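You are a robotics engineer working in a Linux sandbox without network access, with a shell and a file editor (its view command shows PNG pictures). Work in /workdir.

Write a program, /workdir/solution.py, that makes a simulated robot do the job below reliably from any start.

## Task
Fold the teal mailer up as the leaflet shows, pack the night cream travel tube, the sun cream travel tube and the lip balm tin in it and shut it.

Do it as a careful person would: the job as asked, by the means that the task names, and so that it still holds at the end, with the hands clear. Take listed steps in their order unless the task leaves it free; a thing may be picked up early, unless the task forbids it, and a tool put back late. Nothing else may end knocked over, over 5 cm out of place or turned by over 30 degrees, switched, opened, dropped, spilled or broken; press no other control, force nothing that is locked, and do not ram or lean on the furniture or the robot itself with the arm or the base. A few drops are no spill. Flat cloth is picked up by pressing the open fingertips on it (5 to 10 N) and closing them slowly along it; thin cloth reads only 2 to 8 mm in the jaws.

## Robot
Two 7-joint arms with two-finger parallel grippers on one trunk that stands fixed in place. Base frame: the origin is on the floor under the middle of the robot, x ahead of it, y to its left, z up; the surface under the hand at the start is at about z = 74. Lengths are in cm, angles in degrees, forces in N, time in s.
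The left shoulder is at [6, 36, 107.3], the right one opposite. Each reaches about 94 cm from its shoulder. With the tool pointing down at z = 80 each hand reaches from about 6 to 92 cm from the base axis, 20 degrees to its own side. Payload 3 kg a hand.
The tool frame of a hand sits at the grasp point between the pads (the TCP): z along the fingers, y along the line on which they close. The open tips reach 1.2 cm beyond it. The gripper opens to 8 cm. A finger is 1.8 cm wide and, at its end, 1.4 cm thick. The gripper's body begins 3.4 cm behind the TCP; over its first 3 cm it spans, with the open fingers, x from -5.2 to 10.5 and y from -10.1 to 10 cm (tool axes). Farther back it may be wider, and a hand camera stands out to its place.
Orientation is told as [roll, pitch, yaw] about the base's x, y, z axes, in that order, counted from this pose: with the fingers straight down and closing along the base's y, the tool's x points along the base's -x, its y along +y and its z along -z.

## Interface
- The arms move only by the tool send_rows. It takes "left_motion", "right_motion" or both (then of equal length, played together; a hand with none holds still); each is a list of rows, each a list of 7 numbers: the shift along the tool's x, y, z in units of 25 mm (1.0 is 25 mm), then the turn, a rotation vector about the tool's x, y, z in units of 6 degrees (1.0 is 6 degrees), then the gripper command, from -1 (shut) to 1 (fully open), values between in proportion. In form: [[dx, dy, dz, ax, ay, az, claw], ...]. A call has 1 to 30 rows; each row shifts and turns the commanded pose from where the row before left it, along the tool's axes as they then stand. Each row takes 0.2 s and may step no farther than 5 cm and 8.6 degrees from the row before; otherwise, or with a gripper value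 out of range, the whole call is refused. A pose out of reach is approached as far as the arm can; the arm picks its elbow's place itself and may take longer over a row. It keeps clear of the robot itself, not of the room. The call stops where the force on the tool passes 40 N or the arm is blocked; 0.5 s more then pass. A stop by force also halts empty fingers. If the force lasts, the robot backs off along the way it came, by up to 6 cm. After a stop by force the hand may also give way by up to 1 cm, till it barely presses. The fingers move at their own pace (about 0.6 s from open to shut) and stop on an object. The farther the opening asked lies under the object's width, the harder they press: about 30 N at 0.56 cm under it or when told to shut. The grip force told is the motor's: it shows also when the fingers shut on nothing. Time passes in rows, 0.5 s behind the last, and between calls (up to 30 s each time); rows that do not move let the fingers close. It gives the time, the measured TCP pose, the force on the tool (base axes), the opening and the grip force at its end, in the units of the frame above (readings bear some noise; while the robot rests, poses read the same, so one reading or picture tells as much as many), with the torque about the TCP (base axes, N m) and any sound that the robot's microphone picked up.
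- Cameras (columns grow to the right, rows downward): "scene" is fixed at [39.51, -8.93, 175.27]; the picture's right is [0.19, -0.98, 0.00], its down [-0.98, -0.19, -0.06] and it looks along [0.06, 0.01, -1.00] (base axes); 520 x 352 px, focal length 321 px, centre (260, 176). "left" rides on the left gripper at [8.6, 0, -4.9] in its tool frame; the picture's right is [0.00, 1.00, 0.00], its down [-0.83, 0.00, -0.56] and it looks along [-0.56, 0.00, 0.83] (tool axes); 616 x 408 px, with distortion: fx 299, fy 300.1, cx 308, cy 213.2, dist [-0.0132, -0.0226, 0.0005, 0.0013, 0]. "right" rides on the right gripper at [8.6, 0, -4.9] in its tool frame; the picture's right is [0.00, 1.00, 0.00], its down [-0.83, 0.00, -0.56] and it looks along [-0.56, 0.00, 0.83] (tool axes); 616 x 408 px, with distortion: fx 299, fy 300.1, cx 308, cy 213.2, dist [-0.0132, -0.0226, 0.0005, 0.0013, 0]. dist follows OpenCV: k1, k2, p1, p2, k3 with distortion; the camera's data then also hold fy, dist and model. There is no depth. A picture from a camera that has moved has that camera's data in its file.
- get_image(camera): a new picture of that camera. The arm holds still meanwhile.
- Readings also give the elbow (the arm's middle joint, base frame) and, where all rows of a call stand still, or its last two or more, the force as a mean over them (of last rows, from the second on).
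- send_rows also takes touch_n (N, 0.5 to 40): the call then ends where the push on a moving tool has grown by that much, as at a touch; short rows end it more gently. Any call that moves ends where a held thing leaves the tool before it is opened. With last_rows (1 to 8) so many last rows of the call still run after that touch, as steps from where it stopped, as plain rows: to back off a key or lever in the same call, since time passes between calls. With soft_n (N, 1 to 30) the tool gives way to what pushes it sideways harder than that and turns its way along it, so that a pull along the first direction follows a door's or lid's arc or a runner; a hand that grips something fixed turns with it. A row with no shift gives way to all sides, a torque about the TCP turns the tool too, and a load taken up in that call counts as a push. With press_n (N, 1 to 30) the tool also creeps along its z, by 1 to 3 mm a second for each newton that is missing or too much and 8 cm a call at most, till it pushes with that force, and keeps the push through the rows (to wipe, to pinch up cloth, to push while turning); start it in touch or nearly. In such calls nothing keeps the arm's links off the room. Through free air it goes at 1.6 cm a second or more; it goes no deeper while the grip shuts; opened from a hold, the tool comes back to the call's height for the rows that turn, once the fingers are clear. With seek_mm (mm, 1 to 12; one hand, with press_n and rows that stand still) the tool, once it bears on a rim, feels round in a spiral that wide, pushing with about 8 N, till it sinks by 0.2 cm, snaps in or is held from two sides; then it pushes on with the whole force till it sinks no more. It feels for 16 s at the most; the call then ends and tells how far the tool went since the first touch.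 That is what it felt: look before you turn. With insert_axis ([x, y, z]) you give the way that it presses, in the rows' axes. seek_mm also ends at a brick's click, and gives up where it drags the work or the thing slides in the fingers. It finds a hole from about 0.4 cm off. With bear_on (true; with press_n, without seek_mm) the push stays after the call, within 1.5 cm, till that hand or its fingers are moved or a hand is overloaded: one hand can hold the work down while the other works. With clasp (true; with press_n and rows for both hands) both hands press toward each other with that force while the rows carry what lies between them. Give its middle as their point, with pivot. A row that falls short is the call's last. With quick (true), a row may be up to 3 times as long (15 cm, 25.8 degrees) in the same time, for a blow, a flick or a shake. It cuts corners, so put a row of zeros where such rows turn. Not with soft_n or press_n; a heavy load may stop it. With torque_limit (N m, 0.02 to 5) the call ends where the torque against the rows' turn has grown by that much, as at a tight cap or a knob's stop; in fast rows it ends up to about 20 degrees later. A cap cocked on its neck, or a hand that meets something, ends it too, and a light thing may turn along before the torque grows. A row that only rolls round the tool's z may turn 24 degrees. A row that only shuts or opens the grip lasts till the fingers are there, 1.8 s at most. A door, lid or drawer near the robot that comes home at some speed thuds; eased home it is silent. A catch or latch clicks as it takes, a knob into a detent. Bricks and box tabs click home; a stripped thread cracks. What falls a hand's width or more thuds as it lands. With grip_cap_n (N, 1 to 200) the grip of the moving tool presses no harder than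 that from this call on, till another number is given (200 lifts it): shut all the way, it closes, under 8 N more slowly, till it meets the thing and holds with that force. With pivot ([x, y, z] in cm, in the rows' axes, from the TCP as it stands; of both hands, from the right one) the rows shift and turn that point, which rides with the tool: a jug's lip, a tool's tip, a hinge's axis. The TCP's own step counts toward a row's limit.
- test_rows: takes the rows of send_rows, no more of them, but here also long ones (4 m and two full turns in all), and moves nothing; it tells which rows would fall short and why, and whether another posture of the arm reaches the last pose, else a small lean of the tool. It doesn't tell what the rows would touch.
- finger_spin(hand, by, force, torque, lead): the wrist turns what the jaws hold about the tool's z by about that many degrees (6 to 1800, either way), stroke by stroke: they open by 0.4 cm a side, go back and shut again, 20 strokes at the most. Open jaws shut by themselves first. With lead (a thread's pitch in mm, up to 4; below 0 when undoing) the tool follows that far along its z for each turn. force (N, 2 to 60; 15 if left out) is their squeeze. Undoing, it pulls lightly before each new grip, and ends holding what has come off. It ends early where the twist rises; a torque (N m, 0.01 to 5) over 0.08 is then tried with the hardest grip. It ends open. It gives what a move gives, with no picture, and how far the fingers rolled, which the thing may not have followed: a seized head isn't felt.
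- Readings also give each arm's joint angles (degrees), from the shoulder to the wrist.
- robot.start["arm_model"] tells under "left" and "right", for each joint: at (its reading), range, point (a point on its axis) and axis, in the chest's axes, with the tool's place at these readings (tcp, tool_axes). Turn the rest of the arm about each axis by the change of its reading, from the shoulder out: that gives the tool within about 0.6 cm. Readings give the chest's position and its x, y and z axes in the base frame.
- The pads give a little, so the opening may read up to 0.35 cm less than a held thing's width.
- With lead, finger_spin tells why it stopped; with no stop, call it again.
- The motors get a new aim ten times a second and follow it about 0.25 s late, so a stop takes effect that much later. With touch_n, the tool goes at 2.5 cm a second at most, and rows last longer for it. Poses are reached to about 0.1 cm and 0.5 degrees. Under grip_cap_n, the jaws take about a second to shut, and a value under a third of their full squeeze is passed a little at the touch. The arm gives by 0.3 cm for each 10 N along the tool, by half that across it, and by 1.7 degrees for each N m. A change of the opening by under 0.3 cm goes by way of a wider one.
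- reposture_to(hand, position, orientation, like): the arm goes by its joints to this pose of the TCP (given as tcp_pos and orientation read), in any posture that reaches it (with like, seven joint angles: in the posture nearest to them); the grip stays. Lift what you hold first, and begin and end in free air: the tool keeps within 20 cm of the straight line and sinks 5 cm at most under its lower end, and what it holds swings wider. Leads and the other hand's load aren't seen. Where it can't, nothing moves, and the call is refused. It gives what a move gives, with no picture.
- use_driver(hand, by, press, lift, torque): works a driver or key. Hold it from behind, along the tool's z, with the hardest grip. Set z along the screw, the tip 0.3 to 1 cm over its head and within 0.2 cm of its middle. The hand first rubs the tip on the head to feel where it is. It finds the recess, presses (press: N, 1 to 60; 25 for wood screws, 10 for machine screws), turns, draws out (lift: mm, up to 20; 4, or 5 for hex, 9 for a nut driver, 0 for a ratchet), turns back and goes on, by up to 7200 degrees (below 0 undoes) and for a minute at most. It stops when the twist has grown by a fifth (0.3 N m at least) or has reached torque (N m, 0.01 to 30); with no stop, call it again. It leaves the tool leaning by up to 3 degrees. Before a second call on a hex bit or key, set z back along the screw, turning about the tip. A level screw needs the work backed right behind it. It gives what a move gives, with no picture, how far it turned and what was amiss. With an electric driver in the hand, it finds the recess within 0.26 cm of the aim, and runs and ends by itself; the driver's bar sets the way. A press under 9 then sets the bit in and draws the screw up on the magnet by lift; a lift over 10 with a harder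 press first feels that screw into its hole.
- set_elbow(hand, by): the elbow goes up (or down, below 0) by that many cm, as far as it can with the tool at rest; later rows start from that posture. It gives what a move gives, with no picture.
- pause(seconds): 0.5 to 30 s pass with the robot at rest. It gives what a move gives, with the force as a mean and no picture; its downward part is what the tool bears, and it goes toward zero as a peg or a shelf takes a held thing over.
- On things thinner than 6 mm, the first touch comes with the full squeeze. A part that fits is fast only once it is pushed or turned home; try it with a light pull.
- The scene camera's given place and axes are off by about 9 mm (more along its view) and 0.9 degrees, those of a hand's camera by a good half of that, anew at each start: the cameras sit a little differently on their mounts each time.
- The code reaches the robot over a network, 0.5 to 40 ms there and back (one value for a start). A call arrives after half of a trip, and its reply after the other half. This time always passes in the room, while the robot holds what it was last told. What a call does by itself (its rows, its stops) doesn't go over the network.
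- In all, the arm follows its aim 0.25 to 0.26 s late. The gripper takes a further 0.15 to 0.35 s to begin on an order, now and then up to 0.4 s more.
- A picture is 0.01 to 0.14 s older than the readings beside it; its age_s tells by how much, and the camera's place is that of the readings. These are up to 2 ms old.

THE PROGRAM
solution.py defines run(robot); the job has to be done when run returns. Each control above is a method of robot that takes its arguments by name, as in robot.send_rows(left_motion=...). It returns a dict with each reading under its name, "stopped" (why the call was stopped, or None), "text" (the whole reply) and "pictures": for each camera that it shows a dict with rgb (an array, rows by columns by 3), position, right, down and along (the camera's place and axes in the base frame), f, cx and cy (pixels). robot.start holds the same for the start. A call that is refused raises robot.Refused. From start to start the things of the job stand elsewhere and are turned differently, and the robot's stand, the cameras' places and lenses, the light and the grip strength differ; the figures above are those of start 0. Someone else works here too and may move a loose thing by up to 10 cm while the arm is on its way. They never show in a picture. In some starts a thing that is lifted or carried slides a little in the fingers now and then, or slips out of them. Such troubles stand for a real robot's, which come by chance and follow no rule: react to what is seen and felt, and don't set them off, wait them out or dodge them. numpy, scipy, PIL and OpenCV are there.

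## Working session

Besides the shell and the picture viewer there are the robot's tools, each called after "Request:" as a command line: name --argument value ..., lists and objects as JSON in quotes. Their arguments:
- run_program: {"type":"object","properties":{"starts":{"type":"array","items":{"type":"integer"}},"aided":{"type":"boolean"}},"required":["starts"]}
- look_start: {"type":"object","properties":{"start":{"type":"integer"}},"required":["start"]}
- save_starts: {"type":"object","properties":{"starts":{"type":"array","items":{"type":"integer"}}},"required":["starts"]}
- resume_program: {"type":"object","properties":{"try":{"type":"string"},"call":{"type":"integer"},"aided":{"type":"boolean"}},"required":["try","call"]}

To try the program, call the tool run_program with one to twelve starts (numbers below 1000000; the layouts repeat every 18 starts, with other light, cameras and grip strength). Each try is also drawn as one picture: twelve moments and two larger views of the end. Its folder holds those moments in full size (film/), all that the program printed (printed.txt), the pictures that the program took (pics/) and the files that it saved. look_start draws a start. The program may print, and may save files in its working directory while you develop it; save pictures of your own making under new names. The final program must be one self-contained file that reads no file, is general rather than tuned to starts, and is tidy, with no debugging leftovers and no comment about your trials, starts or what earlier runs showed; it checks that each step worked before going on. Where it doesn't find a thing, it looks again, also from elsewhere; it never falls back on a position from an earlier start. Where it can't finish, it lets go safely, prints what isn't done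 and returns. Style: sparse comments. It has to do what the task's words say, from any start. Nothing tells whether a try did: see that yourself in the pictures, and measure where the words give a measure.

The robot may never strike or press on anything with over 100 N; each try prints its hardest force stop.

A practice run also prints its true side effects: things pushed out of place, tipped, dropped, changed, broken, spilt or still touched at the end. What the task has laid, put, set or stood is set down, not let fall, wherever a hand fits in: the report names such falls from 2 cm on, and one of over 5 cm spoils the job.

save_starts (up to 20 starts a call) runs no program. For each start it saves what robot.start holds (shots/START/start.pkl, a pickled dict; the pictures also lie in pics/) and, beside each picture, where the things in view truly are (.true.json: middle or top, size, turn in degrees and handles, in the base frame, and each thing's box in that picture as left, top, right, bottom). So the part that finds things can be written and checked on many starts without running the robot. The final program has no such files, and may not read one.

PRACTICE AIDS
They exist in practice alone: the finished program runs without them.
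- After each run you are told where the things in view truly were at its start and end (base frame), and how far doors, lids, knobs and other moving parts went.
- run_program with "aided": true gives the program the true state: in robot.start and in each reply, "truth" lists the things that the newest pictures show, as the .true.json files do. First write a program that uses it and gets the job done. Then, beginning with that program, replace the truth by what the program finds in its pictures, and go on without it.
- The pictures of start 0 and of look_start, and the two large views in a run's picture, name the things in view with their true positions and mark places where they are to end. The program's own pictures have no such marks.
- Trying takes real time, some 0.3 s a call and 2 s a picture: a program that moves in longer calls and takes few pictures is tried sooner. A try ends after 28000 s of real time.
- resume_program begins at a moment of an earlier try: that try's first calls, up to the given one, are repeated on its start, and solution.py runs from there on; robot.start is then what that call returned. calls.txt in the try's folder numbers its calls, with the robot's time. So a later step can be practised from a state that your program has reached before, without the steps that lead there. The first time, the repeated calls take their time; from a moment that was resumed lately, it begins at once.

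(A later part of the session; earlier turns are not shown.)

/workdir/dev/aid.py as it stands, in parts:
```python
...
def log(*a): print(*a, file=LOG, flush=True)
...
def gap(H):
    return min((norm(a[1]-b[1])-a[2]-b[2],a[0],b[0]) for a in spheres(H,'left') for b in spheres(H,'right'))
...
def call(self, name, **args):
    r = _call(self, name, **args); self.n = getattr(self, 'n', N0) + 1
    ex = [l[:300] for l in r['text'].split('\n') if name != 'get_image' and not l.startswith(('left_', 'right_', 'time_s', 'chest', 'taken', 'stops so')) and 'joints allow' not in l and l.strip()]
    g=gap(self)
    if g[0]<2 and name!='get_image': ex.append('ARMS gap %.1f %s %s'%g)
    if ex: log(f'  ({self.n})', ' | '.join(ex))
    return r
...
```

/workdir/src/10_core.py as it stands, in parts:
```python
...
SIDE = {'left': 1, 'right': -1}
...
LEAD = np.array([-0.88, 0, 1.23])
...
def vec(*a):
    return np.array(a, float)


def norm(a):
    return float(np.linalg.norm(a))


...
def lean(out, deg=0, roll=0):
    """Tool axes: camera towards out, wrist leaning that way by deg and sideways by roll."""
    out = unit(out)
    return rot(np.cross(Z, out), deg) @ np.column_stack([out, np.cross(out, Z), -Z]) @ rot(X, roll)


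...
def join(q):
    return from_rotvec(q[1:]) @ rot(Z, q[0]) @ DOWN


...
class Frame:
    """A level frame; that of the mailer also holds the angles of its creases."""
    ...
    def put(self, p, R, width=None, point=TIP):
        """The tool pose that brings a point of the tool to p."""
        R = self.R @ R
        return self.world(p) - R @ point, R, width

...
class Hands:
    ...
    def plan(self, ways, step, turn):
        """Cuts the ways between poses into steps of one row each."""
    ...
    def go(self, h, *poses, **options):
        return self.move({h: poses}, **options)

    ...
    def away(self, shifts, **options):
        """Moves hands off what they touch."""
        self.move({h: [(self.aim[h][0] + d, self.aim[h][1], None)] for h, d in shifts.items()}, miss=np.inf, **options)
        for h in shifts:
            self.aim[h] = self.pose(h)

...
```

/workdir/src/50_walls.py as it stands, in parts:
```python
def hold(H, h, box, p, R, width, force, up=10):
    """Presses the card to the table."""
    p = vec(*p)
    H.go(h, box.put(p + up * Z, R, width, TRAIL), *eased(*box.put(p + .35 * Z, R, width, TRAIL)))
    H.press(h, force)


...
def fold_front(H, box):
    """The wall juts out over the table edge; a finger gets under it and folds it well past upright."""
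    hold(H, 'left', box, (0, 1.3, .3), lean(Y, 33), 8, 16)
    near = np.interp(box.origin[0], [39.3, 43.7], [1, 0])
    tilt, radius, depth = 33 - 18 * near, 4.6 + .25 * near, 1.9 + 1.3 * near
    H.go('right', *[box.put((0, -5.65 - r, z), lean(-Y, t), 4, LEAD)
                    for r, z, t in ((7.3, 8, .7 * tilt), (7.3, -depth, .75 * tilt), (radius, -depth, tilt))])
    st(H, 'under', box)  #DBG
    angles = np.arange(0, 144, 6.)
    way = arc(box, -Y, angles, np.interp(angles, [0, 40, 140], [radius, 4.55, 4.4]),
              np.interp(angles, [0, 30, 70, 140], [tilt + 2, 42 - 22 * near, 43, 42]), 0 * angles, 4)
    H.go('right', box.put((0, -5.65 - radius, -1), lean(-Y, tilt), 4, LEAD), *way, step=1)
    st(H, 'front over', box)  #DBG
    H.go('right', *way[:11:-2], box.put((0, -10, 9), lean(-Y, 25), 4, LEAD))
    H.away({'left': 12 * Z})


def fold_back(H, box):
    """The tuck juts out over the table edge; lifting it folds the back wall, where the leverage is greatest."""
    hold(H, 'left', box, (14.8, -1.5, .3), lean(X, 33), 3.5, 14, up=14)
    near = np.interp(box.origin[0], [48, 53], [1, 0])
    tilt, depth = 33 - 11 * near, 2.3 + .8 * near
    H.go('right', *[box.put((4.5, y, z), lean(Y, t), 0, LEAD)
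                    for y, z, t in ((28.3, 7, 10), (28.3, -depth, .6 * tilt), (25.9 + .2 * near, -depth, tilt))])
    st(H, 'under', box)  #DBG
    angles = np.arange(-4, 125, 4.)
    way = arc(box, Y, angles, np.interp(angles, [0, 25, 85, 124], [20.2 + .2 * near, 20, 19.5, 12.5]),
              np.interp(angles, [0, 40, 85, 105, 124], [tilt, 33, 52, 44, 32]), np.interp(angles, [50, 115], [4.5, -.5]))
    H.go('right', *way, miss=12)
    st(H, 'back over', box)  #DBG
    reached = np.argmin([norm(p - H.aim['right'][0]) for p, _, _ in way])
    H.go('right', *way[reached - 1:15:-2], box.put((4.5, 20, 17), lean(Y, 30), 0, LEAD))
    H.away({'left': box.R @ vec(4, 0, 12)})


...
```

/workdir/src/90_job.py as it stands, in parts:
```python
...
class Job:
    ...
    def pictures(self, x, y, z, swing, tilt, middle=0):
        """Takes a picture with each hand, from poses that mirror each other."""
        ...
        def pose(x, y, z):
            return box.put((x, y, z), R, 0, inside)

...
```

Request:
run_program --starts '[0,5,3,2]' --aided true

```text
start 0: the program ran to its end; ended at 194 s after 115 calls; force stops 0; side effects: none; picture: runs/053_start0/film.png
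truly, at the start (base frame, cm): teal mailer middle [52.9, 2.0, 74.1], turned -128.0 degrees; night cream travel tube middle [56.4, 23.9, 74.8], turned -63.0 degrees; teal mailer inside top [53.2, 1.7, 74.3], turned -128.0 degrees; sun cream travel tube middle [41.7, -33.9, 74.8], turned -112.0 degrees; lip balm tin middle [53.5, -37.7, 74.9], turned 155.0 degrees; teal mailer right lid wing middle [59.7, -16.4, 74.1], turned to 0.0 degrees (shut 90.0, open 0.0); teal mailer tuck flap middle [72.1, -13.3, 74.1], turned to -0.0 degrees (shut 90.0, open 0.0); teal mailer right back ear middle [52.3, -12.2, 74.1], turned to 0.0 degrees (shut 90.0, open 0.0); teal mailer left wall top middle [62.3, 13.9, 74.1], turned to 0.0 degrees (shut 90.0, open 0.0); teal mailer left outer wall middle [60.4, 11.4, 74.1], turned to -0.0 degrees (shut 90.0, open 0.0); teal mailer left inner wall middle [64.2, 16.2, 74.1], turned to 0.0 degrees (shut 90.0, open 0.0); teal mailer left front ear middle [53.5, 16.1, 74.1], turned to -0.0 degrees (shut 90.0, open 0.0); teal mailer lid middle [65.9, -8.4, 74.1], turned to -0.0 degrees (shut 90.0, open 0.0); teal mailer left back ear middle [66.5, 5.8, 74.1], turned to 0.0 degrees (shut 90.0, open 0.0); teal mailer front wall middle [46.3, 7.2, 74.1], turned to 0.0 degrees (shut 90.0, open 0.0); teal mailer right inner wall middle [41.6, -12.3, 74.1], turned to 0.0 degrees (shut 90.0, open 0.0)
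truly, at the end (base frame, cm): teal mailer middle [39.4, -0.6, 74.2], turned -93.0 degrees; night cream travel tube middle [55.9, 36.9, 74.8], turned -89.0 degrees; teal mailer inside top [39.8, -0.6, 74.3], turned -93.0 degrees; sun cream travel tube middle [45.7, -45.9, 74.8], turned -89.0 degrees; lip balm tin middle [53.5, -37.7, 74.9], turned 155.0 degrees; teal mailer left inner wall middle [40.3, 17.6, 74.2], turned to -0.0 degrees (shut 90.0, open 0.0); teal mailer right inner wall middle [38.6, -18.8, 74.2], turned to -0.0 degrees (shut 90.0, open 0.0); teal mailer left wall top middle [40.1, 14.6, 74.2], turned to -0.0 degrees (shut 90.0, open 0.0); teal mailer right wall top middle [38.7, -15.8, 74.2], turned to -0.0 degrees (shut 90.0, open 0.0); teal mailer right back ear middle [47.1, -12.4, 74.2], turned to 0.0 degrees (shut 90.0, open 0.0); teal mailer left back ear middle [48.2, 10.5, 74.2], turned to 0.0 degrees (shut 90.0, open 0.0); teal mailer left outer wall middle [40.0, 11.5, 74.2], turned to 0.1 degrees (shut 90.0, open 0.0); teal mailer right outer wall middle [38.8, -12.7, 74.2], turned to 0.0 degrees (shut 90.0, open 0.0); teal mailer right lid wing middle [55.7, -11.6, 74.2], turned to 0.1 degrees (shut 90.0, open 0.0); teal mailer left lid wing middle [56.6, 8.8, 74.2], turned to 0.0 degrees (shut 90.0, open 0.0); teal mailer left front ear middle [31.7, 11.3, 74.2], turned to 0.0 degrees (shut 90.0, open 0.0)
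truly, parts that move: teal mailer right lid wing turns from 90 (shut) to 0 (open) degrees: 0 at the start, 0 to 0.1 on the way, 0.1 at the end; teal mailer tuck flap turns from 90 (shut) to 0 (open) degrees: -0 at the start, -0 to 0.1 on the way, 0.1 at the end; teal mailer right back ear turns from 90 (shut) to 0 (open) degrees: 0 at the start, 0 to 0 on the way, 0 at the end; teal mailer left wall top turns from 90 (shut) to 0 (open) degrees: 0 at the start, 0 to 0 on the way, -0 at the end; teal mailer left outer wall turns from 90 (shut) to 0 (open) degrees: -0 at the start, -0 to 0.2 on the way, 0.1 at the end; teal mailer left inner wall turns from 90 (shut) to 0 (open) degrees: 0 at the start, 0 to 0 on the way, -0 at the end; teal mailer left front ear turns from 90 (shut) to 0 (open) degrees: -0 at the start, -0 to 0.2 on the way, 0 at the end; teal mailer lid turns from 90 (shut) to 0 (open) degrees: -0 at the start, -0.1 to -0 on the way, -0.1 at the end
Trouble with the front wall: a pose was out of reach
Trouble with the front wall: a pose was out of reach
Trouble with the front wall: a pose was out of reach
Trouble with the front wall: a pose was out of reach
Stopped: the front wall did not succeed. Not done: folding the mailer, packing the lip balm tin, packing the sun cream tube, packing the night cream tube, shutting the lid.

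start 5: the program ran to its end; ended at 725 s after 346 calls; force stops 4, the hardest at 48 N; side effects: none; picture: runs/053_start5/film.png
truly, at the start (base frame, cm): teal mailer middle [70.4, 3.2, 74.1], turned 89.0 degrees; night cream travel tube middle [55.3, 28.0, 74.8], turned -99.0 degrees; teal mailer inside top [70.0, 3.2, 74.3], turned 89.0 degrees; sun cream travel tube middle [64.5, -24.9, 74.8], turned -94.0 degrees; lip balm tin middle [58.6, -17.8, 74.9], turned 167.0 degrees; teal mailer right lid wing middle [53.8, 13.6, 74.1], turned to 0.0 degrees (shut 90.0, open 0.0); teal mailer right back ear middle [62.3, 14.8, 74.1], turned to 0.0 degrees (shut 90.0, open 0.0); teal mailer right inner wall middle [70.6, 21.4, 74.1], turned to 0.0 degrees (shut 90.0, open 0.0); teal mailer right wall top middle [70.6, 18.4, 74.1], turned to 0.0 degrees (shut 90.0, open 0.0); teal mailer right outer wall middle [70.5, 15.3, 74.1], turned to -0.0 degrees (shut 90.0, open 0.0); teal mailer left inner wall middle [70.2, -15.0, 74.1], turned to 0.0 degrees (shut 90.0, open 0.0); teal mailer lid middle [53.8, 3.4, 74.1], turned to -0.0 degrees (shut 90.0, open 0.0); teal mailer left wall top middle [70.3, -12.0, 74.1], turned to 0.0 degrees (shut 90.0, open 0.0); teal mailer tuck flap middle [45.9, 3.5, 74.1], turned to -0.0 degrees (shut 90.0, open 0.0); teal mailer back wall middle [62.0, 3.3, 74.1], turned to -0.0 degrees (shut 90.0, open 0.0); teal mailer left back ear middle [62.0, -8.2, 74.1], turned to 0.0 degrees (shut 90.0, open 0.0)
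truly, at the end (base frame, cm): teal mailer middle [54.3, 0.9, 74.1], turned -96.0 degrees; night cream travel tube middle [56.5, 37.0, 74.8], turned -90.0 degrees; teal mailer inside top [54.7, 0.9, 74.3], turned -96.0 degrees; sun cream travel tube middle [57.2, -36.9, 74.8], turned -91.0 degrees; lip balm tin middle [56.2, -46.1, 74.9], turned 167.0 degrees; teal mailer right inner wall middle [53.1, -10.5, 80.2], turned to 59.9 degrees (shut 90.0, open 0.0); teal mailer right wall top middle [52.9, -12.5, 78.1], turned to 39.5 degrees (shut 90.0, open 0.0); teal mailer right lid wing middle [65.4, -10.5, 83.2], turned to 0.0 degrees (shut 90.0, open 0.0); teal mailer left front ear middle [50.8, 10.9, 77.5], turned to 77.3 degrees (shut 90.0, open 0.0); teal mailer left inner wall middle [56.1, 19.0, 74.2], turned to -0.0 degrees (shut 90.0, open 0.0); teal mailer left lid wing middle [67.4, 9.8, 83.2], turned to 1.1 degrees (shut 90.0, open 0.0); teal mailer right front ear middle [48.8, -8.2, 77.5], turned to 74.4 degrees (shut 90.0, open 0.0); teal mailer right back ear middle [58.5, -9.3, 77.7], turned to 71.8 degrees (shut 90.0, open 0.0); teal mailer right outer wall middle [53.1, -10.4, 76.0], turned to 41.0 degrees (shut 90.0, open 0.0); teal mailer left wall top middle [55.8, 16.0, 74.2], turned to -0.0 degrees (shut 90.0, open 0.0); teal mailer left back ear middle [60.4, 9.9, 77.7], turned to 76.8 degrees (shut 90.0, open 0.0)
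truly, parts that move: teal mailer right lid wing turns from 90 (shut) to 0 (open) degrees: 0 at the start, 0 to 0 on the way, 0 at the end; teal mailer right back ear turns from 90 (shut) to 0 (open) degrees: 0 at the start, 0 to 136 on the way, 71.8 at the end; teal mailer right inner wall turns from 90 (shut) to 0 (open) degrees: 0 at the start, 0 to 110.4 on the way, 59.9 at the end; teal mailer right wall top turns from 90 (shut) to 0 (open) degrees: 0 at the start, 0 to 73.6 on the way, 39.5 at the end; teal mailer right outer wall turns from 90 (shut) to 0 (open) degrees: -0 at the start, -0.1 to 90 on the way, 41 at the end; teal mailer left inner wall turns from 90 (shut) to 0 (open) degrees: 0 at the start, 0 to 0 on the way, -0 at the end; teal mailer lid turns from 90 (shut) to 0 (open) degrees: -0 at the start, -1 to 6.9 on the way, -1 at the end; teal mailer left wall top turns from 90 (shut) to 0 (open) degrees: 0 at the start, 0 to 0 on the way, -0 at the end
Trouble with the right ears: a pose was out of reach
Trouble with the right ears: stopped in row 4 (left hand): the force on the tool passed its limit at 40 N (the readings are from after the stop); the commanded pose is now the measured one
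Trouble with the right side wall: stopped in row 12 (right hand): the force on the tool passed its limit at 48 N (the readings are from after the stop); the commanded pose is now the measured one
Trouble with the right side wall: stopped in row 12 (right hand): the force on the tool passed its limit at 45 N (the readings are from after the stop); the commanded pose is now the measured one
Trouble with the right side wall: stopped in row 12 (right hand): the force on the tool passed its limit at 44 N (the readings are from after the stop); the commanded pose is now the measured one
Stopped: the right side wall did not succeed. Not done: folding the mailer, packing the lip balm tin, packing the sun cream tube, packing the night cream tube, shutting the lid.

start 3: the program ran to its end; ended at 582 s after 279 calls; force stops 3, the hardest at 59 N; side effects: none; picture: runs/053_start3/film.png
truly, at the start (base frame, cm): teal mailer middle [56.0, -6.2, 74.1], turned -8.0 degrees; night cream travel tube middle [53.3, 35.4, 74.8], turned -70.0 degrees; teal mailer inside top [56.0, -5.8, 74.3], turned -8.0 degrees; sun cream travel tube middle [50.7, -24.9, 74.8], turned -126.0 degrees; lip balm tin middle [45.1, -36.6, 74.9], turned 125.0 degrees; teal mailer tuck flap middle [59.6, 18.1, 74.1], turned to -0.0 degrees (shut 90.0, open 0.0); teal mailer lid middle [58.4, 10.3, 74.1], turned to -0.0 degrees (shut 90.0, open 0.0); teal mailer left lid wing middle [48.3, 11.9, 74.1], turned to 0.0 degrees (shut 90.0, open 0.0); teal mailer right lid wing middle [68.5, 8.9, 74.1], turned to 0.0 degrees (shut 90.0, open 0.0); teal mailer left front ear middle [43.4, -12.7, 74.1], turned to -0.0 degrees (shut 90.0, open 0.0); teal mailer back wall middle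 [57.2, 2.2, 74.1], turned to -0.0 degrees (shut 90.0, open 0.0); teal mailer front wall middle [54.8, -14.4, 74.1], turned to 0.0 degrees (shut 90.0, open 0.0); teal mailer left back ear middle [45.8, 3.7, 74.1], turned to 0.0 degrees (shut 90.0, open 0.0); teal mailer right back ear middle [68.5, 0.3, 74.1], turned to 0.0 degrees (shut 90.0, open 0.0); teal mailer right front ear middle [66.1, -16.0, 74.1], turned to -0.0 degrees (shut 90.0, open 0.0); teal mailer left outer wall middle [44.0, -4.4, 74.1], turned to -0.0 degrees (shut 90.0, open 0.0)
truly, at the end (base frame, cm): teal mailer middle [55.8, -1.2, 74.1], turned -88.0 degrees; night cream travel tube middle [53.7, 37.0, 74.8], turned -88.0 degrees; teal mailer inside top [56.2, -1.2, 74.3], turned -88.0 degrees; sun cream travel tube middle [58.6, -37.1, 74.8], turned -90.0 degrees; lip balm tin middle [45.1, -36.6, 74.9], turned 125.0 degrees; teal mailer left inner wall middle [55.3, 11.9, 81.6], turned to 19.8 degrees (shut 90.0, open 0.0); teal mailer right inner wall middle [56.3, -12.8, 80.1], turned to 61.8 degrees (shut 90.0, open 0.0); teal mailer left wall top middle [55.3, 11.9, 78.6], turned to 24.8 degrees (shut 90.0, open 0.0); teal mailer right wall top middle [56.4, -14.8, 78.0], turned to 38.1 degrees (shut 90.0, open 0.0); teal mailer left lid wing middle [68.0, 9.5, 82.9], turned to 0.9 degrees (shut 90.0, open 0.0); teal mailer right front ear middle [51.8, -11.0, 77.5], turned to 75.2 degrees (shut 90.0, open 0.0); teal mailer right lid wing middle [68.8, -10.9, 82.9], turned to 0.2 degrees (shut 90.0, open 0.0); teal mailer left front ear middle [51.1, 8.2, 77.5], turned to 76.3 degrees (shut 90.0, open 0.0); teal mailer left outer wall middle [55.4, 10.0, 76.2], turned to 48.3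 degrees (shut 90.0, open 0.0); teal mailer right outer wall middle [56.3, -12.6, 75.9], turned to 39.9 degrees (shut 90.0, open 0.0); teal mailer left back ear middle [60.8, 8.4, 77.7], turned to 80.1 degrees (shut 90.0, open 0.0)
truly, parts that move: teal mailer tuck flap turns from 90 (shut) to 0 (open) degrees: -0 at the start, -0 to 1.2 on the way, 0.9 at the end; teal mailer lid turns from 90 (shut) to 0 (open) degrees: -0 at the start, -0.6 to 7.4 on the way, -0.3 at the end; teal mailer left lid wing turns from 90 (shut) to 0 (open) degrees: 0 at the start, 0 to 1 on the way, 0.9 at the end; teal mailer right lid wing turns from 90 (shut) to 0 (open) degrees: 0 at the start, 0 to 0.3 on the way, 0.2 at the end; teal mailer left front ear turns from 90 (shut) to 0 (open) degrees: -0 at the start, -0.1 to 148.3 on the way, 76.3 at the end; teal mailer back wall turns from 90 (shut) to 0 (open) degrees: -0 at the start, -0 to 120.2 on the way, 51.9 at the end; teal mailer front wall turns from 90 (shut) to 0 (open) degrees: 0 at the start, 0 to 134 on the way, 68.2 at the end; teal mailer left back ear turns from 90 (shut) to 0 (open) degrees: 0 at the start, 0 to 104.5 on the way, 80.1 at the end
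Trouble with the left side wall: stopped in row 13 (right hand): the force on the tool passed its limit at 40 N (the readings are from after the stop); the commanded pose is now the measured one
Trouble with the left side wall: stopped in row 12 (left hand): the force on the tool passed its limit at 59 N (the readings are from after the stop); the commanded pose is now the measured one
Stopped: the left side wall did not succeed. Not done: folding the mailer, packing the lip balm tin, packing the sun cream tube, packing the night cream tube, shutting the lid.

start 2: the program ran to its end; ended at 646 s after 283 calls; force stops 3, the hardest at 49 N; side effects: none; picture: runs/053_start2/film.png
truly, at the start (base frame, cm): teal mailer middle [56.7, -0.3, 74.1], turned -131.0 degrees; night cream travel tube middle [56.6, 28.2, 74.8], turned -70.0 degrees; teal mailer inside top [57.0, -0.6, 74.3], turned -131.0 degrees; sun cream travel tube middle [51.0, -27.1, 74.8], turned -108.0 degrees; lip balm tin middle [76.7, -36.7, 74.9], turned 120.0 degrees; teal mailer right inner wall middle [44.7, -14.0, 74.1], turned to 0.0 degrees (shut 90.0, open 0.0); teal mailer right back ear middle [55.4, -14.4, 74.1], turned to 0.0 degrees (shut 90.0, open 0.0); teal mailer right wall top middle [46.7, -11.7, 74.1], turned to 0.0 degrees (shut 90.0, open 0.0); teal mailer right outer wall middle [48.8, -9.4, 74.1], turned to -0.0 degrees (shut 90.0, open 0.0); teal mailer right lid wing middle [62.6, -19.1, 74.1], turned to 0.0 degrees (shut 90.0, open 0.0); teal mailer left front ear middle [58.1, 13.7, 74.1], turned to -0.0 degrees (shut 90.0, open 0.0); teal mailer left outer wall middle [64.7, 8.8, 74.1], turned to -0.0 degrees (shut 90.0, open 0.0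); teal mailer left wall top middle [66.8, 11.1, 74.1], turned to 0.0 degrees (shut 90.0, open 0.0); teal mailer left inner wall middle [68.8, 13.4, 74.1], turned to 0.0 degrees (shut 90.0, open 0.0); teal mailer right front ear middle [43.0, -3.5, 74.1], turned to -0.0 degrees (shut 90.0, open 0.0); teal mailer left back ear middle [70.5, 2.8, 74.1], turned to 0.0 degrees (shut 90.0, open 0.0)
truly, at the end (base frame, cm): teal mailer middle [55.0, -0.4, 74.1], turned -92.0 degrees; night cream travel tube middle [56.0, 37.0, 74.8], turned -90.0 degrees; teal mailer inside top [55.4, -0.4, 74.3], turned -92.0 degrees; sun cream travel tube middle [55.0, -37.0, 74.8], turned -90.0 degrees; lip balm tin middle [76.7, -36.7, 74.9], turned 120.0 degrees; teal mailer right inner wall middle [54.6, -11.9, 80.1], turned to 61.8 degrees (shut 90.0, open 0.0); teal mailer right wall top middle [54.5, -13.9, 78.1], turned to 38.9 degrees (shut 90.0, open 0.0); teal mailer right lid wing middle [66.8, -11.1, 83.1], turned to 0.1 degrees (shut 90.0, open 0.0); teal mailer left lid wing middle [67.6, 9.3, 83.2], turned to 1.2 degrees (shut 90.0, open 0.0); teal mailer left front ear middle [50.9, 9.6, 77.5], turned to 69.3 degrees (shut 90.0, open 0.0); teal mailer left inner wall middle [55.7, 17.8, 74.2], turned to -0.0 degrees (shut 90.0, open 0.0); teal mailer right front ear middle [50.2, -9.9, 77.5], turned to 74.7 degrees (shut 90.0, open 0.0); teal mailer right outer wall middle [54.6, -11.8, 76.0], turned to 41.1 degrees (shut 90.0, open 0.0); teal mailer left wall top middle [55.6, 14.7, 74.2], turned to -0.0 degrees (shut 90.0, open 0.0); teal mailer right back ear middle [59.8, -10.0, 77.7], turned to 80.3 degrees (shut 90.0, open 0.0); teal mailer left back ear middle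 [60.8, 9.6, 77.5], turned to 60.4 degrees (shut 90.0, open 0.0)
truly, parts that move: teal mailer right inner wall turns from 90 (shut) to 0 (open) degrees: 0 at the start, 0 to 112.2 on the way, 61.8 at the end; teal mailer right back ear turns from 90 (shut) to 0 (open) degrees: 0 at the start, 0 to 89.7 on the way, 80.3 at the end; teal mailer right wall top turns from 90 (shut) to 0 (open) degrees: 0 at the start, 0 to 71.8 on the way, 38.9 at the end; teal mailer right outer wall turns from 90 (shut) to 0 (open) degrees: -0 at the start, -0.1 to 90.2 on the way, 41.1 at the end; teal mailer right lid wing turns from 90 (shut) to 0 (open) degrees: 0 at the start, 0 to 0.2 on the way, 0.1 at the end; teal mailer left front ear turns from 90 (shut) to 0 (open) degrees: -0 at the start, -0 to 90.4 on the way, 69.3 at the end; teal mailer left outer wall turns from 90 (shut) to 0 (open) degrees: -0 at the start, -0 to 1.4 on the way, 0.4 at the end; teal mailer left wall top turns from 90 (shut) to 0 (open) degrees: 0 at the start, 0 to 0 on the way, -0 at the end
Trouble with the left ears: a pose was out of reach
Trouble with the right side wall: stopped in row 12 (right hand): the force on the tool passed its limit at 45 N (the readings are from after the stop); the commanded pose is now the measured one
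Trouble with the right side wall: stopped in row 12 (right hand): the force on the tool passed its limit at 49 N (the readings are from after the stop); the commanded pose is now the measured one
Trouble with the right side wall: stopped in row 11 (right hand): the force on the tool passed its limit at 46 N (the readings are from after the stop); the commanded pose is now the measured one
Stopped: the right side wall did not succeed. Not done: folding the mailer, packing the lip balm tin, packing the sun cream tube, packing the night cream tube, shutting the lid.
```

```bash
cd /workdir; dev/L 053 '*' '==|!!|GIVE|DONE|survey|stopped|SHORT' 150 | grep -v '== clearing\|== pushing'
```

```text
## 053_start0 115 193.9 s get_image
survey z 74.01 vision 74.17 edge 30.625 0.0 0.9768928220255654
[18] survey [52.9 2.1] -128.2 fit0.98 mis0.000 err[-0. 0.1] -0.2
== the front wall t=68
 (62) right SHORT(row 6: the arm would meet the other arm; short by 0.5 cm and 1.0 degrees) | ARMS gap 0.5 l5 blk
!! trouble a pose was out of reach
== the front wall t=120
 (76) right SHORT(row 7: the arm would meet the other arm; short by 2.6 cm and 6.0 degrees) | ARMS gap 0.5 l5 blk
!! trouble a pose was out of reach
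== the front wall t=144
 (90) right SHORT(row 7: the arm would meet the other arm; short by 2.4 cm and 6.0 degrees) | ARMS gap 0.6 l5 blk
!! trouble a pose was out of reach
== the front wall t=169
 (104) right SHORT(row 7: the arm would meet the other arm; short by 1.6 cm and 4.0 degrees) | ARMS gap 0.4 l5 blk
!! trouble a pose was out of reach
GIVE UP the front wall did not succeed
## 053_start2 283 646.5 s get_image
survey z 74.01 vision 74.07 edge 40.375 0.0 0.971830985915493
[18] survey [56.7 -0.3] -131.1 fit0.97 mis0.000 err[0. -0.] -0.1
== the front wall t=66
== the back wall t=117
== moving the mailer t=117
 (82) right SHORT(row 3: the arm would meet the other arm; short by 1.1 cm and 3.0 degrees) | ARMS gap 0.8 l5 l5
== the left ears t=176
== moving the mailer t=176
 (105) left SHORT(row 12: the arm would meet the other arm; short by 1.0 cm and 2.0 degrees) | ARMS gap 0.3 body body
!! trouble a pose was out of reach
== the left ears t=242
== the right ears t=273
== the right side wall t=323
== loosening the right side t=323
== the right side wall t=425
 (212) stopped in row 12 (right hand): FORCE at 45 N
!! trouble stopped in row 12 (right hand): FORCE at 45 N (the readings are from after the stop); the commanded pose is now the m
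== the right side wall t=499
 (241) stopped in row 12 (right hand): FORCE at 49 N
!! trouble stopped in row 12 (right hand): FORCE at 49 N (the readings are from after the stop); the commanded pose is now the m
== the right side wall t=572
 (271) stopped in row 11 (right hand): FORCE at 46 N
!! trouble stopped in row 11 (right hand): FORCE at 46 N (the readings are from after the stop); the commanded pose is now the m
GIVE UP the right side wall did not succeed
## 053_start3 279 582.3 s get_image
survey z 73.98 vision 74.10 edge 35.625 0.0 0.9888154550076258
[18] survey [56.1 -6.1] -8.2 fit0.99 mis0.000 err[0.1 0.1] -0.2
== the front wall t=67
 (49) stopped in row 3 (left hand): FORCE at 40 N
== the back wall t=157
== moving the mailer t=157
== the left ears t=211
== moving the mailer t=211
== the right ears t=285
== the right side wall t=336
== loosening the right side t=336
== the left side wall t=431
== the left side wall t=485
== the left side wall t=528
 (250) stopped in row 13 (right hand): FORCE at 40 N
!! trouble stopped in row 13 (right hand): FORCE at 40 N (the readings are from after the stop); the commanded pose is now the m
== the left side wall t=541
 (268) stopped in row 12 (left hand): FORCE at 59 N | ARMS gap 1.3 l5 l5
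!! trouble stopped in row 12 (left hand): FORCE at 59 N (the readings are from after the stop); the commanded pose is now the me
GIVE UP the left side wall did not succeed
## 053_start5 346 725.4 s get_image
survey z 74.01 vision 74.04 edge 45.375 0.0 0.9810924369747899
[18] survey [70.3 3.3] 89.5 fit0.98 mis0.000 err[-0.1 0.1] 0.5
== the front wall t=86
== the back wall t=215
== moving the mailer t=215
 (131) right SHORT(row 2: the arm is stretched; short by 1.7 cm and 0.0 degrees)
== the left ears t=265
== moving the mailer t=265
== the right ears t=343
 (178) right SHORT(row 13: the arm would meet the other arm; short by 0.6 cm and 0.0 degrees) | ARMS gap -0.3 body body
!! trouble a pose was out of reach
== the right ears t=387
 (198) stopped in row 4 (left hand): FORCE at 40 N
!! trouble stopped in row 4 (left hand): FORCE at 40 N (the readings are from after the stop); the commanded pose is now the mea
== the right side wall t=428
== loosening the right side t=428
== the right side wall t=531
 (275) stopped in row 12 (right hand): FORCE at 48 N
!! trouble stopped in row 12 (right hand): FORCE at 48 N (the readings are from after the stop); the commanded pose is now the m
== the right side wall t=594
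 (304) stopped in row 12 (right hand): FORCE at 45 N
!! trouble stopped in row 12 (right hand): FORCE at 45 N (the readings are from after the stop); the commanded pose is now the m
== the right side wall t=662
 (335) stopped in row 12 (right hand): FORCE at 44 N
!! trouble stopped in row 12 (right hand): FORCE at 44 N (the readings are from after the stop); the commanded pose is now the m
GIVE UP the right side wall did not succeed
```

```bash
cd /workdir && for k in 3 2 5; do dev/L 053 $k . 400 | sed -n '/== the left ears/,$p' | grep -E 'ear |look|braced|raised|rolled|pinched|seated|heard|trouble [lr]:|==' | sed -E 's/ fit[^ ]+//; s/,74\.[0-9]//; s/M\[([0-9.]+), ([-0-9.]+), [0-9.]+\]/M\1,\2/; s/ l:\[[^w]*w[0-9.]+ r:/ r:/' | cut -c1-210 | head -$([ $k = 3 ] && echo 34 || echo 24); echo; done
```

```text
== the left ears t=211
== moving the mailer t=211
[122] look [54.2 -0.2] -89.9 mis0.010 err[0.1 0.] 0.1 B=49/nan F=68/nan L=1/nan
[129] back ear l:[-8. 2.4 8.9] f[0.1 0.4 -0.1] w4.0 M54.2,-0.4,-90.0,0 F=90 B=43 lbe=80
[131] front ear l:[-12. -2.2 9.8] f[-0.2 0.2 -1.3] w0.0 M54.2,-0.4,-90.0,0 F=90 B=43 lfe=75 lbe=80
[139] look [54.2 -0.4] -90.1 mis0.013 err[0.1 0.] -0.1 lbe=87/80 lfe=77/75 F=69/nan B=43/nan
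== the right ears t=285
[146] back ear r:[8. 2.3 9.1] f[-0.3 -0.5 -0.3] w4.0 M54.3,-0.2,-90.0,0 F=90 B=43 lfe=75 lbe=80 rbe=81
[148] front ear r:[11.8 -2.6 10.2] f[0.3 0.2 1.] w0.0 M54.3,-0.3,-90.0,0 F=90 B=43 lfe=75 rfe=75 lbe=80 rbe=81
[156] look [54.1 -0.3] -90.3 mis0.012 err[0.1 0.] -0.3 rbe=78/81 rfe=76/75 F=69/nan B=43/nan
== the right side wall t=336
== loosening the right side t=336
[174] look [54.2 -0.1] -90.1 mis0.009 err[0.2 0.1] -0.1 ro=35/30 F=69/nan B=47/nan
[186] braced r:[-0.2 -5.6 3.1] f[-0.6 0.4 6.5] w0.3 M54.3,-0.1,-90.0,0 F=90 B=78 lfe=74 rfe=82 lbe=83 rbe=81
[191] raised r:[10.3 -1.4 10.1] f[1.4 0.1 0.] w0.0 M54.4,-0.2,-90.0,1 lfe=74 rfe=88 lbe=84 rbe=88 ro=83 rt=14 ri=4
[192] rolled r:[7.4 -1.4 2.1] f[-1.3 0.1 1.3] w4.0 M54.4,-0.1,-91.0,0 F=85 lfe=77 rfe=90 lbe=85 rbe=93 ro=90 rt=69 ri=72
[194] pinched r:[8.5 -1.4 1.9] f[-3.1 2.3 -0.2] w0.9 M54.6,0.3,-91.0,0 F=84 lfe=88 rfe=90 lbe=92 rbe=90 ro=90 rt=69 ri=111
[196] seated r:[8.4 -1.3 1.4] f[-0.1 -3.9 10.9] w2.0 M54.6,0.3,-91.0,0 F=84 lfe=88 rfe=89 lbe=92 rbe=90 ro=90 rt=72 ri=100
[203] look [54.6 0.1] -90.0 mis0.011 err[0.2 0.1] 0.0 F=68/nan B=54/nan rbe=88/81 rfe=89/75 ro=79/50 rt=106/38 ri=90/62 lbe=87/80 lfe=78/75
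== the left side wall t=431
[214] rolled r:[5. -5.6 3.4] f[-0.1 1.2 7.7] w0.3 M54.7,-0.5,-90.0,0 F=89 lfe=78 rfe=86 lbe=80 rbe=89 lo=3 lt=5 ro=54 rt=37 ri=71
[216] pinched r:[4.9 -5.6 3.4] f[-1.7 0.5 8.9] w0.3 M54.7,-0.4,-90.0,0 F=90 lfe=89 rfe=87 lbe=80 rbe=89 lo=3 lt=5 ro=54 rt=37 ri=71
[218] seated r:[4.9 -5.5 3.4] f[-2.3 2.2 7.7] w0.3 M54.6,-0.4,-90.0,0 F=90 lfe=81 rfe=87 lbe=80 rbe=89 lo=3 lt=5 ro=54 rt=37 ri=71
[226] look [54.7 -0.5] -89.3 mis0.009 err[0.2 0.1] 0.7 F=68/nan B=53/nan lbe=87/80 lfe=79/75 lo=3/nan lt=2/5 li=1/-2 rbe=88/81 rfe=89/75
== the left side wall t=485
[237] rolled r:[4.9 -5.4 3.5] f[0.9 -1. 11.2] w0.3 M55.0,-1.0,-89.0,0 F=89 lfe=75 rfe=86 lbe=80 rbe=87 lo=3 lt=5 ro=54 rt=36 ri=70
[239] pinched r:[4.6 -5.4 3.5] f[-4.3 0.1 9.3] w0.3 M55.0,-0.8,-90.0,0 F=89 lfe=88 rfe=86 lbe=80 rbe=87 lo=3 lt=5 ro=54 rt=36 ri=70
[241] seated r:[4.7 -5.3 3.5] f[-3.2 2.4 7.8] w0.3 M54.9,-0.9,-89.0,0 F=90 lfe=79 rfe=87 lbe=80 rbe=87 lo=3 lt=5 ro=54 rt=36 ri=70
[249] look [55.1 -0.9] -88.9 mis0.011 err[0.2 0.1] 0.1 F=69/nan B=53/nan lbe=85/80 lfe=79/75 lo=4/nan lt=1/5 li=0/-1 rbe=88/81 rfe=89/75
== the left side wall t=528
[250] trouble r:[4.7 -6.9 3.7] f[-1.4 -0.7 2.2] w5.0 M55.0,-1.0,-89.0,0 F=68 B=53 lfe=75 rfe=75 lbe=80 rbe=82 lo=3 ro=48 rt=37 ri=71
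[257] look [55.1 -1.] -88.9 mis0.009 err[0.1 -0.] 0.1 F=68/nan B=52/nan lbe=85/80 lfe=80/75 lo=5/nan lt=-0/5 li=-1/-1 rbe=89/81 rfe=89/75
== the left side wall t=541
[268] trouble r:[5.2 -5.4 3.1] f[2.7 -1. 0.7] w0.3 M55.5,-1.4,-90.0,0 F=88 lfe=99 rfe=84 lbe=104 rbe=79 lo=91 lt=42 li=38 ro=40 rt=38 ri=62

== the left ears t=176
== moving the mailer t=176
[99] look [54. -0.1] -90.1 mis0.021 err[0.1 -0.] -0.1 B=49/nan F=67/nan L=2/nan
[105] trouble r:[5. -5.6 3.] f[-1.6 -0.8 8.8] w0.3 M54.0,-0.2,-90.0,0 F=90 B=50 lbe=127
[116] look [54.4 -0.4] -88.4 mis0.034 err[0. 0.] -0.4 lbe=74/67 lfe=-1/-0 F=67/nan B=48/nan
== the left ears t=242
[122] front ear l:[-11.6 -2.4 9.9] f[0.5 0.4 -0.9] w0.0 M54.4,-0.5,-89.0,0 F=90 B=48 lfe=74 lbe=67
[129] look [54.3 -0.5] -88.4 mis0.032 err[0.1 -0.] -0.4 lbe=72/67 lfe=76/74 F=68/nan B=47/nan
== the right ears t=273
[136] back ear r:[7.9 2.4 8.9] f[-0.5 -0.4 -0.7] w4.0 M54.5,-0.2,-88.0,0 F=89 B=45 lfe=74 lbe=67 rbe=80
[138] front ear r:[11.8 -2.5 9.8] f[0.3 -0.1 -0.3] w0.0 M54.4,-0.3,-88.0,0 F=90 B=45 lfe=74 rfe=79 lbe=67 rbe=80
[147] look [54.2 -0.4] -88.4 mis0.039 err[0.1 0.] -0.4 rbe=89/80 rfe=77/78 F=68/nan B=44/nan
== the right side wall t=323
== loosening the right side t=323
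[164] look [54.1 -0.3] -88.4 mis0.036 err[0. 0.1] -0.4 ro=39/37 F=68/nan B=46/nan
[176] braced r:[-0.2 -5.4 3.] f[1.6 0.2 9.5] w0.3 M54.3,-0.3,-89.0,0 F=90 B=80 lfe=74 rfe=84 lbe=66 ro=34
[181] raised r:[10.6 -1.5 10.3] f[0.3 0.1 -0.7] w0.0 M54.4,-0.3,-89.0,1 lfe=74 rfe=89 lbe=66 rbe=88 ro=85 rt=5 ri=4
[182] rolled r:[7.7 -1.5 2.] f[-0.6 -1.2 0.8] w4.0 M54.4,-0.3,-89.0,0 F=88 lfe=74 rfe=90 lbe=66 rbe=90 ro=90 rt=70 ri=74
[184] pinched r:[8.9 -1.4 1.8] f[-2.8 1.7 0.4] w0.9 M54.5,-0.2,-89.0,0 F=87 lfe=78 rfe=90 lbe=68 rbe=90 ro=90 rt=68 ri=112
[186] seated r:[8.9 -1.5 1.3] f[0.4 -4.4 12.] w2.0 M54.5,-0.2,-89.0,0 F=86 lfe=78 rfe=90 lbe=67 rbe=89 ro=89 rt=72 ri=101
[194] look [54.6 -0.3] -89.1 mis0.023 err[0. -0.] -0.1 F=68/nan B=53/nan rbe=89/80 rfe=78/79 ro=50/50 rt=48/39 ri=48/62 lbe=72/67 lfe=76/74
== the right side wall t=425
[206] braced r:[-0. -5.5 2.9] f[2. 0.4 9.] w0.3 M54.8,-0.3,-90.0,0 F=90 B=83 lfe=74 rfe=86 lbe=66 ro=48 ri=62
[211] raised r:[10.4 -1.5 10.2] f[-0.3 0.1 -1.1] w0.0 M54.9,-0.3,-90.0,0 lfe=74 rfe=85 lbe=66 rbe=80 ro=48 rt=39 ri=62

== the left ears t=265
== moving the mailer t=265
[155] look [54.3 0.6] -89.9 mis0.017 err[-0.1 0.] 0.1 B=48/nan F=66/nan L=1/nan
[162] back ear l:[-8. 2.2 8.9] f[0.6 0.2 0.2] w4.0 M54.4,0.3,-91.0,0 F=89 B=44 lbe=78
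[164] front ear l:[-11.8 -2.6 9.9] f[0.3 -0.2 0.6] w0.0 M54.3,0.4,-90.0,0 F=89 B=44 lfe=80 lbe=78
[172] look [54.1 0.5] -89.9 mis0.021 err[-0.1 0.] 0.1 lbe=80/78 lfe=79/80 F=67/nan B=44/nan
== the right ears t=343
[178] trouble r:[4. 4.6 2.9] f[6.3 -2.2 1.1] w4.0 M54.6,1.0,-88.0,0 F=90 B=47 lfe=79 rbe=136
[190] look [54.5 0.8] -91.2 mis0.028 err[-0.1 0.1] -0.2 rbe=74/72 rfe=-1/-0 F=67/nan B=46/nan
== the right ears t=387
[196] front ear r:[11.8 -2.4 10.] f[0.1 0.5 0.2] w0.0 M54.7,1.0,-91.0,0 F=90 B=47 lfe=79 rfe=74 lbe=78 rbe=72
[198] trouble r:[21.8 -2.5 17.9] f[-0.7 -1.6 -1.9] w0.0 M54.4,0.8,-92.0,1 F=77 B=47 lfe=79 rfe=74 lbe=78 rbe=72
[210] look [54.2 1.] -92.7 mis0.014 err[-0.1 0.1] 0.3 rbe=75/72 rfe=75/74 F=67/nan B=47/nan
== the right side wall t=428
== loosening the right side t=428
[228] look [53.8 1.1] -92.8 mis0.013 err[-0.1 0.1] 0.2 ro=41/38 F=67/nan B=47/nan
[240] braced r:[-0.1 -5.6 3.] f[-0.7 1.8 6.3] w0.3 M53.9,1.1,-93.0,0 F=89 B=80 lfe=79 rfe=83 lbe=78 ro=33
[245] raised r:[10.6 -1.5 10.1] f[0.6 0.4 -0.5] w0.0 M54.0,1.1,-93.0,0 lfe=79 rfe=89 lbe=78 rbe=88 ro=85 rt=6 ri=4
[246] rolled r:[7.8 -1.6 1.9] f[-0.9 0.3 0.4] w4.0 M54.0,1.1,-93.0,0 F=88 lfe=81 rfe=89 lbe=79 rbe=89 ro=88 rt=74 ri=72
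[248] pinched r:[8.9 -1.6 1.7] f[-2.1 1.4 0.7] w0.9 M54.0,1.2,-94.0,0 F=87 lfe=83 rfe=90 lbe=79 rbe=90 ro=90 rt=70 ri=110
[250] seated r:[8.8 -1.5 1.3] f[0.4 -4.1 12.1] w2.0 M54.1,1.2,-94.0,0 F=87 lfe=83 rfe=89 lbe=79 rbe=89 ro=89 rt=73 ri=99
[257] look [54. 1.1] -93.3 mis0.010 err[-0.1 0.1] -0.3 F=67/nan B=53/nan rbe=76/73 rfe=76/74 ro=50/49 rt=49/40 ri=48/60 lbe=82/78 lfe=80/80
== the right side wall t=531
[269] braced r:[-0.1 -5.4 3.1] f[2.3 0.5 10.2] w0.3 M54.2,1.0,-94.0,0 F=89 B=82 lfe=79 rfe=85 lbe=77 ri=60
```

```bash
cd /workdir && Q=1 dev/L 053 0 . 230 | sed -n '/== the front wall/,$p' | head -24;  for k in 3 2 5; do dev/L 053 $k 'back over|front over|look.* B=.*L=|under' 300 | sed -E 's/ fit[^ ]+//' | head -6; done
```

```text
== the front wall t=68
== pushing the blank to the table edge t=68
 push to [39.23 0. 74.01] -90.0 {'left': (-14.2, -8.4, 180, 180), 'right': (10.9, 20.5, 69, 69)}
[59] look [39.2 -0.3] -92.6 fit0.99 mis0.003 err[-0. 0.1] 0.4
 (62) right SHORT(row 6: the arm would meet the other arm; short by 0.5 cm and 1.0 degrees) | ARMS gap 0.5 l5 blk
!! trouble a pose was out of reach
[62] trouble l:[0.1 0.5 0.7] f[-1.9 -5.2 17.5] w8.0 r:[14.6 -1.2 20.1] f[-0.8 0.5 0.] w4.0 M[39.2, -0.5, 74.1],-93.0,0 
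 (63) ARMS gap 0.7 l5 blk
 (64) ARMS gap 0.7 l5 blk
[73] look [39.2 -0.3] -92.6 fit1.00 mis0.003 err[0. 0.2] 0.4 F=1/nan
== the front wall t=120
 (76) right SHORT(row 7: the arm would meet the other arm; short by 2.6 cm and 6.0 degrees) | ARMS gap 0.5 l5 blk
!! trouble a pose was out of reach
[76] trouble l:[0.2 0.6 0.7] f[-3.1 -4.7 17.5] w8.0 r:[14.5 -1.5 19.6] f[-0.4 0.2 0.] w4.0 M[39.3, -0.5, 74.1],-93.0,0 
 (77) ARMS gap 0.8 l5 blk
 (78) ARMS gap 0.8 l5 blk
[87] look [39.3 -0.4] -92.6 fit0.99 mis0.003 err[-0. 0.1] 0.4 F=0/nan
== the front wall t=144
 (90) right SHORT(row 7: the arm would meet the other arm; short by 2.4 cm and 6.0 degrees) | ARMS gap 0.6 l5 blk
!! trouble a pose was out of reach
[90] trouble l:[0.2 0.7 0.7] f[-1.6 -3.4 15.5] w8.0 r:[14.4 -1.6 19.6] f[0.2 0.3 -0.6] w4.0 M[39.4, -0.6, 74.1],-93.0,0 
 (91) ARMS gap 0.7 l5 blk
 (92) ARMS gap 0.7 l5 blk
[101] look [39.4 -0.4] -92.6 fit1.00 mis0.003 err[-0. 0.2] 0.4 F=-0/nan
## 053_start3 279 582.3 s get_image
[83] under l:[0. 0.6 0.8] f[-2.9 -3. 15.1] w8.0 r:[0.1 -10.9 -2.2] f[0.1 0.5 0.4] w4.0 M[44.2, -0.4, 74.1],-86.0,0 
[84] front over l:[0.1 0.8 0.8] f[0.2 0.1 12.9] w8.0 r:[-0.1 -3.2 2.9] f[1.8 -2. 3.7] w4.0 M[44.3, -0.4, 74.1],-86.0,0 F=134
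[103] under l:[14.1 -1.5 0.7] f[2.2 0.2 15.4] w3.5 r:[4.5 26.4 -2.7] f[0.9 0.5 -1.] w0.0 M[53.3, 6.0, 74.2],140.0,0 F=68
[105] back over l:[14.1 -1.5 0.7] f[1. -0.4 14.7] w3.5 r:[-0.5 -0.6 10.4] f[0.5 0.7 -0.1] w0.0 M[53.4, 6.1, 74.2],141.0,0 F=68 B=120 L=6
[111] look [53.4 6.1] 140.4 mis0.017 err[-0. -0.] -0.6 B=59/nan F=70/68 L=-3/1
## 053_start2 283 646.5 s get_image
[60] under l:[0.1 0.6 0.8] f[-1.8 -2.9 15.1] w8.0 r:[-0.1 -10.9 -2.4] f[-0.9 -0.4 0.2] w4.0 M[49.0, 0.0, 74.1],-90.0,0 
[61] front over l:[0.1 0.8 0.7] f[0.3 0.8 13.1] w8.0 r:[0. -3.1 2.9] f[0.4 -1.2 4.2] w4.0 M[49.1, -0.1, 74.1],-90.0,0 F=133
[80] under l:[13.9 -1.4 0.7] f[0.6 0.7 12.] w3.5 r:[4.4 26.6 -2.8] f[0.6 0.4 0.1] w0.0 M[58.0, 4.0, 74.2],140.0,0 F=67
[82] back over l:[13.8 -1.4 0.7] f[0.4 1. 12.8] w3.5 r:[-0.6 -0.1 11.1] f[-0.1 1.1 1.1] w0.0 M[58.1, 4.1, 74.2],141.0,0 F=67 B=116 L=6
[88] look [58.1 4.1] 140.8 mis0.025 err[0.1 0.] -0.2 B=50/nan F=69/67 L=7/1
## 053_start5 346 725.4 s get_image
[116] under l:[0.1 0.5 0.7] f[-1.4 -3.8 15.1] w8.0 r:[0.2 -11. -2.4] f[0.8 0.5 -0.4] w4.0 M[54.0, -0.1, 74.1],-90.0,0 
[117] front over l:[0.1 0.7 0.8] f[0.7 1.6 14.2] w8.0 r:[0.1 -3.1 2.8] f[0.6 -0.7 2.8] w4.0 M[54.2, -0.1, 74.1],-90.0,0 F=132
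[137] under l:[14. -1.5 0.7] f[1.9 -0.2 13.5] w3.5 r:[4.6 26.6 -2.7] f[-0.4 1. 0.5] w0.0 M[62.9, 2.0, 74.2],140.0,0 F=66
[139] back over l:[14. -1.5 0.7] f[-0.3 0.2 12.7] w3.5 r:[-0.4 -0.4 10.1] f[0. 0.6 1.5] w0.0 M[63.0, 2.1, 74.2],140.0,0 F=66 B=120 L=6
[144] look [62.8 2.2] 140.4 mis0.013 err[-0.1 0.1] 0.4 B=55/nan F=67/66 L=1/1
```

```bash
cd /workdir
python3 - <<'E'
def sub(f,a,b,n=1):
    s=open(f).read(); assert a in s,(f,a); open(f,'w').write(s.replace(a,b,n))
sub('src/50_walls.py','''    hold(H, 'left', box, (0, 1.3, .3), lean(Y, 33), 8, 16)
    near = np.interp(box.origin[0], [39.3, 43.7], [1, 0])
    tilt, radius, depth = 33 - 18 * near, 4.6 + .25 * near, 1.9 + 1.3 * near
    H.go('right', *[box.put((0, -5.65 - r, z), lean(-Y, t), 4, LEAD)
                    for r, z, t in ((7.3, 8, .7 * tilt), (7.3, -depth, .75 * tilt), (radius, -depth, tilt))])
''','''    near = np.interp(box.origin[0], [39.3, 43.7], [1, 0])
    tilt, radius, depth = 33 - 18 * near, 4.6 + .25 * near, 1.9 + 1.3 * near
    H.go('right', *[box.put((0, -5.65 - r, z), lean(-Y, t), 4, LEAD)
                    for r, z, t in ((7.3, 8, .7 * tilt), (7.3, -depth, .75 * tilt), (radius, -depth, tilt))])
    hold(H, 'left', box, (0, 1.3, .3), lean(Y, 33), 8, 16)
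''')
sub('src/50_walls.py','''    H.go('right', *way[:11:-2], box.put((0, -10, 9), lean(-Y, 25), 4, LEAD))
    H.away({'left': 12 * Z})''','''    H.go('right', *way[:11:-2], box.put((0, -10, 9), lean(-Y, 25), 4, LEAD))
    H.away({'left': 12 * Z})
    H.away({'left': box.R @ vec(-20, 0, 8)})''')
sub('src/50_walls.py','''np.arange(-4, 125, 4.)''','''np.arange(-4, 137, 4.)''')
sub('src/50_walls.py','''[0, 40, 85, 105, 124], [tilt, 33, 52, 44, 32])''','''[0, 40, 85, 105, 136], [tilt, 33, 52, 44, 32])''')
sub('dev/aid.py',"""    if ex: log(""","""    if any('reach' in e or 'ARMS' in e for e in ex): ex.append('q '+' '.join(str(np.round(self.read[h+'_joint angles']).astype(int).tolist()).replace(' ','') for h in SIDE))
    if ex: log(""")
E
cat > dev/t.py <<'E'
def fine(H):
    mv=Hands.move
    def move(self,ways,step=3.0,turn=7.0,**o):
        S=self.plan(ways,step,turn); n=len(next(iter(S.values())))
        for i in range(0,n,5):
            mv(self,{h:S[h][i:i+5] for h in ways},step=4.9,turn=8.5,miss=99)
            g=gap(self); H.low=min(H.low,(round(g[0],1),g[1],g[2],self.n))
            if max(norm(self.pose(h)[0]-S[h][i:i+5][-1][0]) for h in ways)>.6: log('  CUT',i,n); return True
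        return True
    Hands.move=move; Hands.press=lambda *a,**k: None
def q(H): return ' '.join(str(np.round(H.read[h+'_joint angles']).astype(int).tolist()).replace(' ','') for h in SIDE)
def st(H,tag='',M=None,*a): log(f'[{H.n}]',tag,'low',H.low,q(H)); H.low=(99,)
def run(robot):
    J=Job(robot); H=J.H; H.low=(99,); fine(H); J.snap=lambda h: None
    for e in (30.5,35.5,40.5,45.5):
        log('== edge',e)
        try:
            if e<36:
                J.pictures(46,26,30,90,0); fold_front(H,Frame((e+8.6,0,80),-90))
            y=np.interp(e,[30,46],[8,2]); J.pictures(max(46,e+10),26,30,90,0,y-2); st(H,'look')
            fold_back(H,Frame((e+17.5,y,80),140)); st(H,'end')
        except Trouble as t: log('!!',t)
E
dev/b
```

```text
(no output)
```

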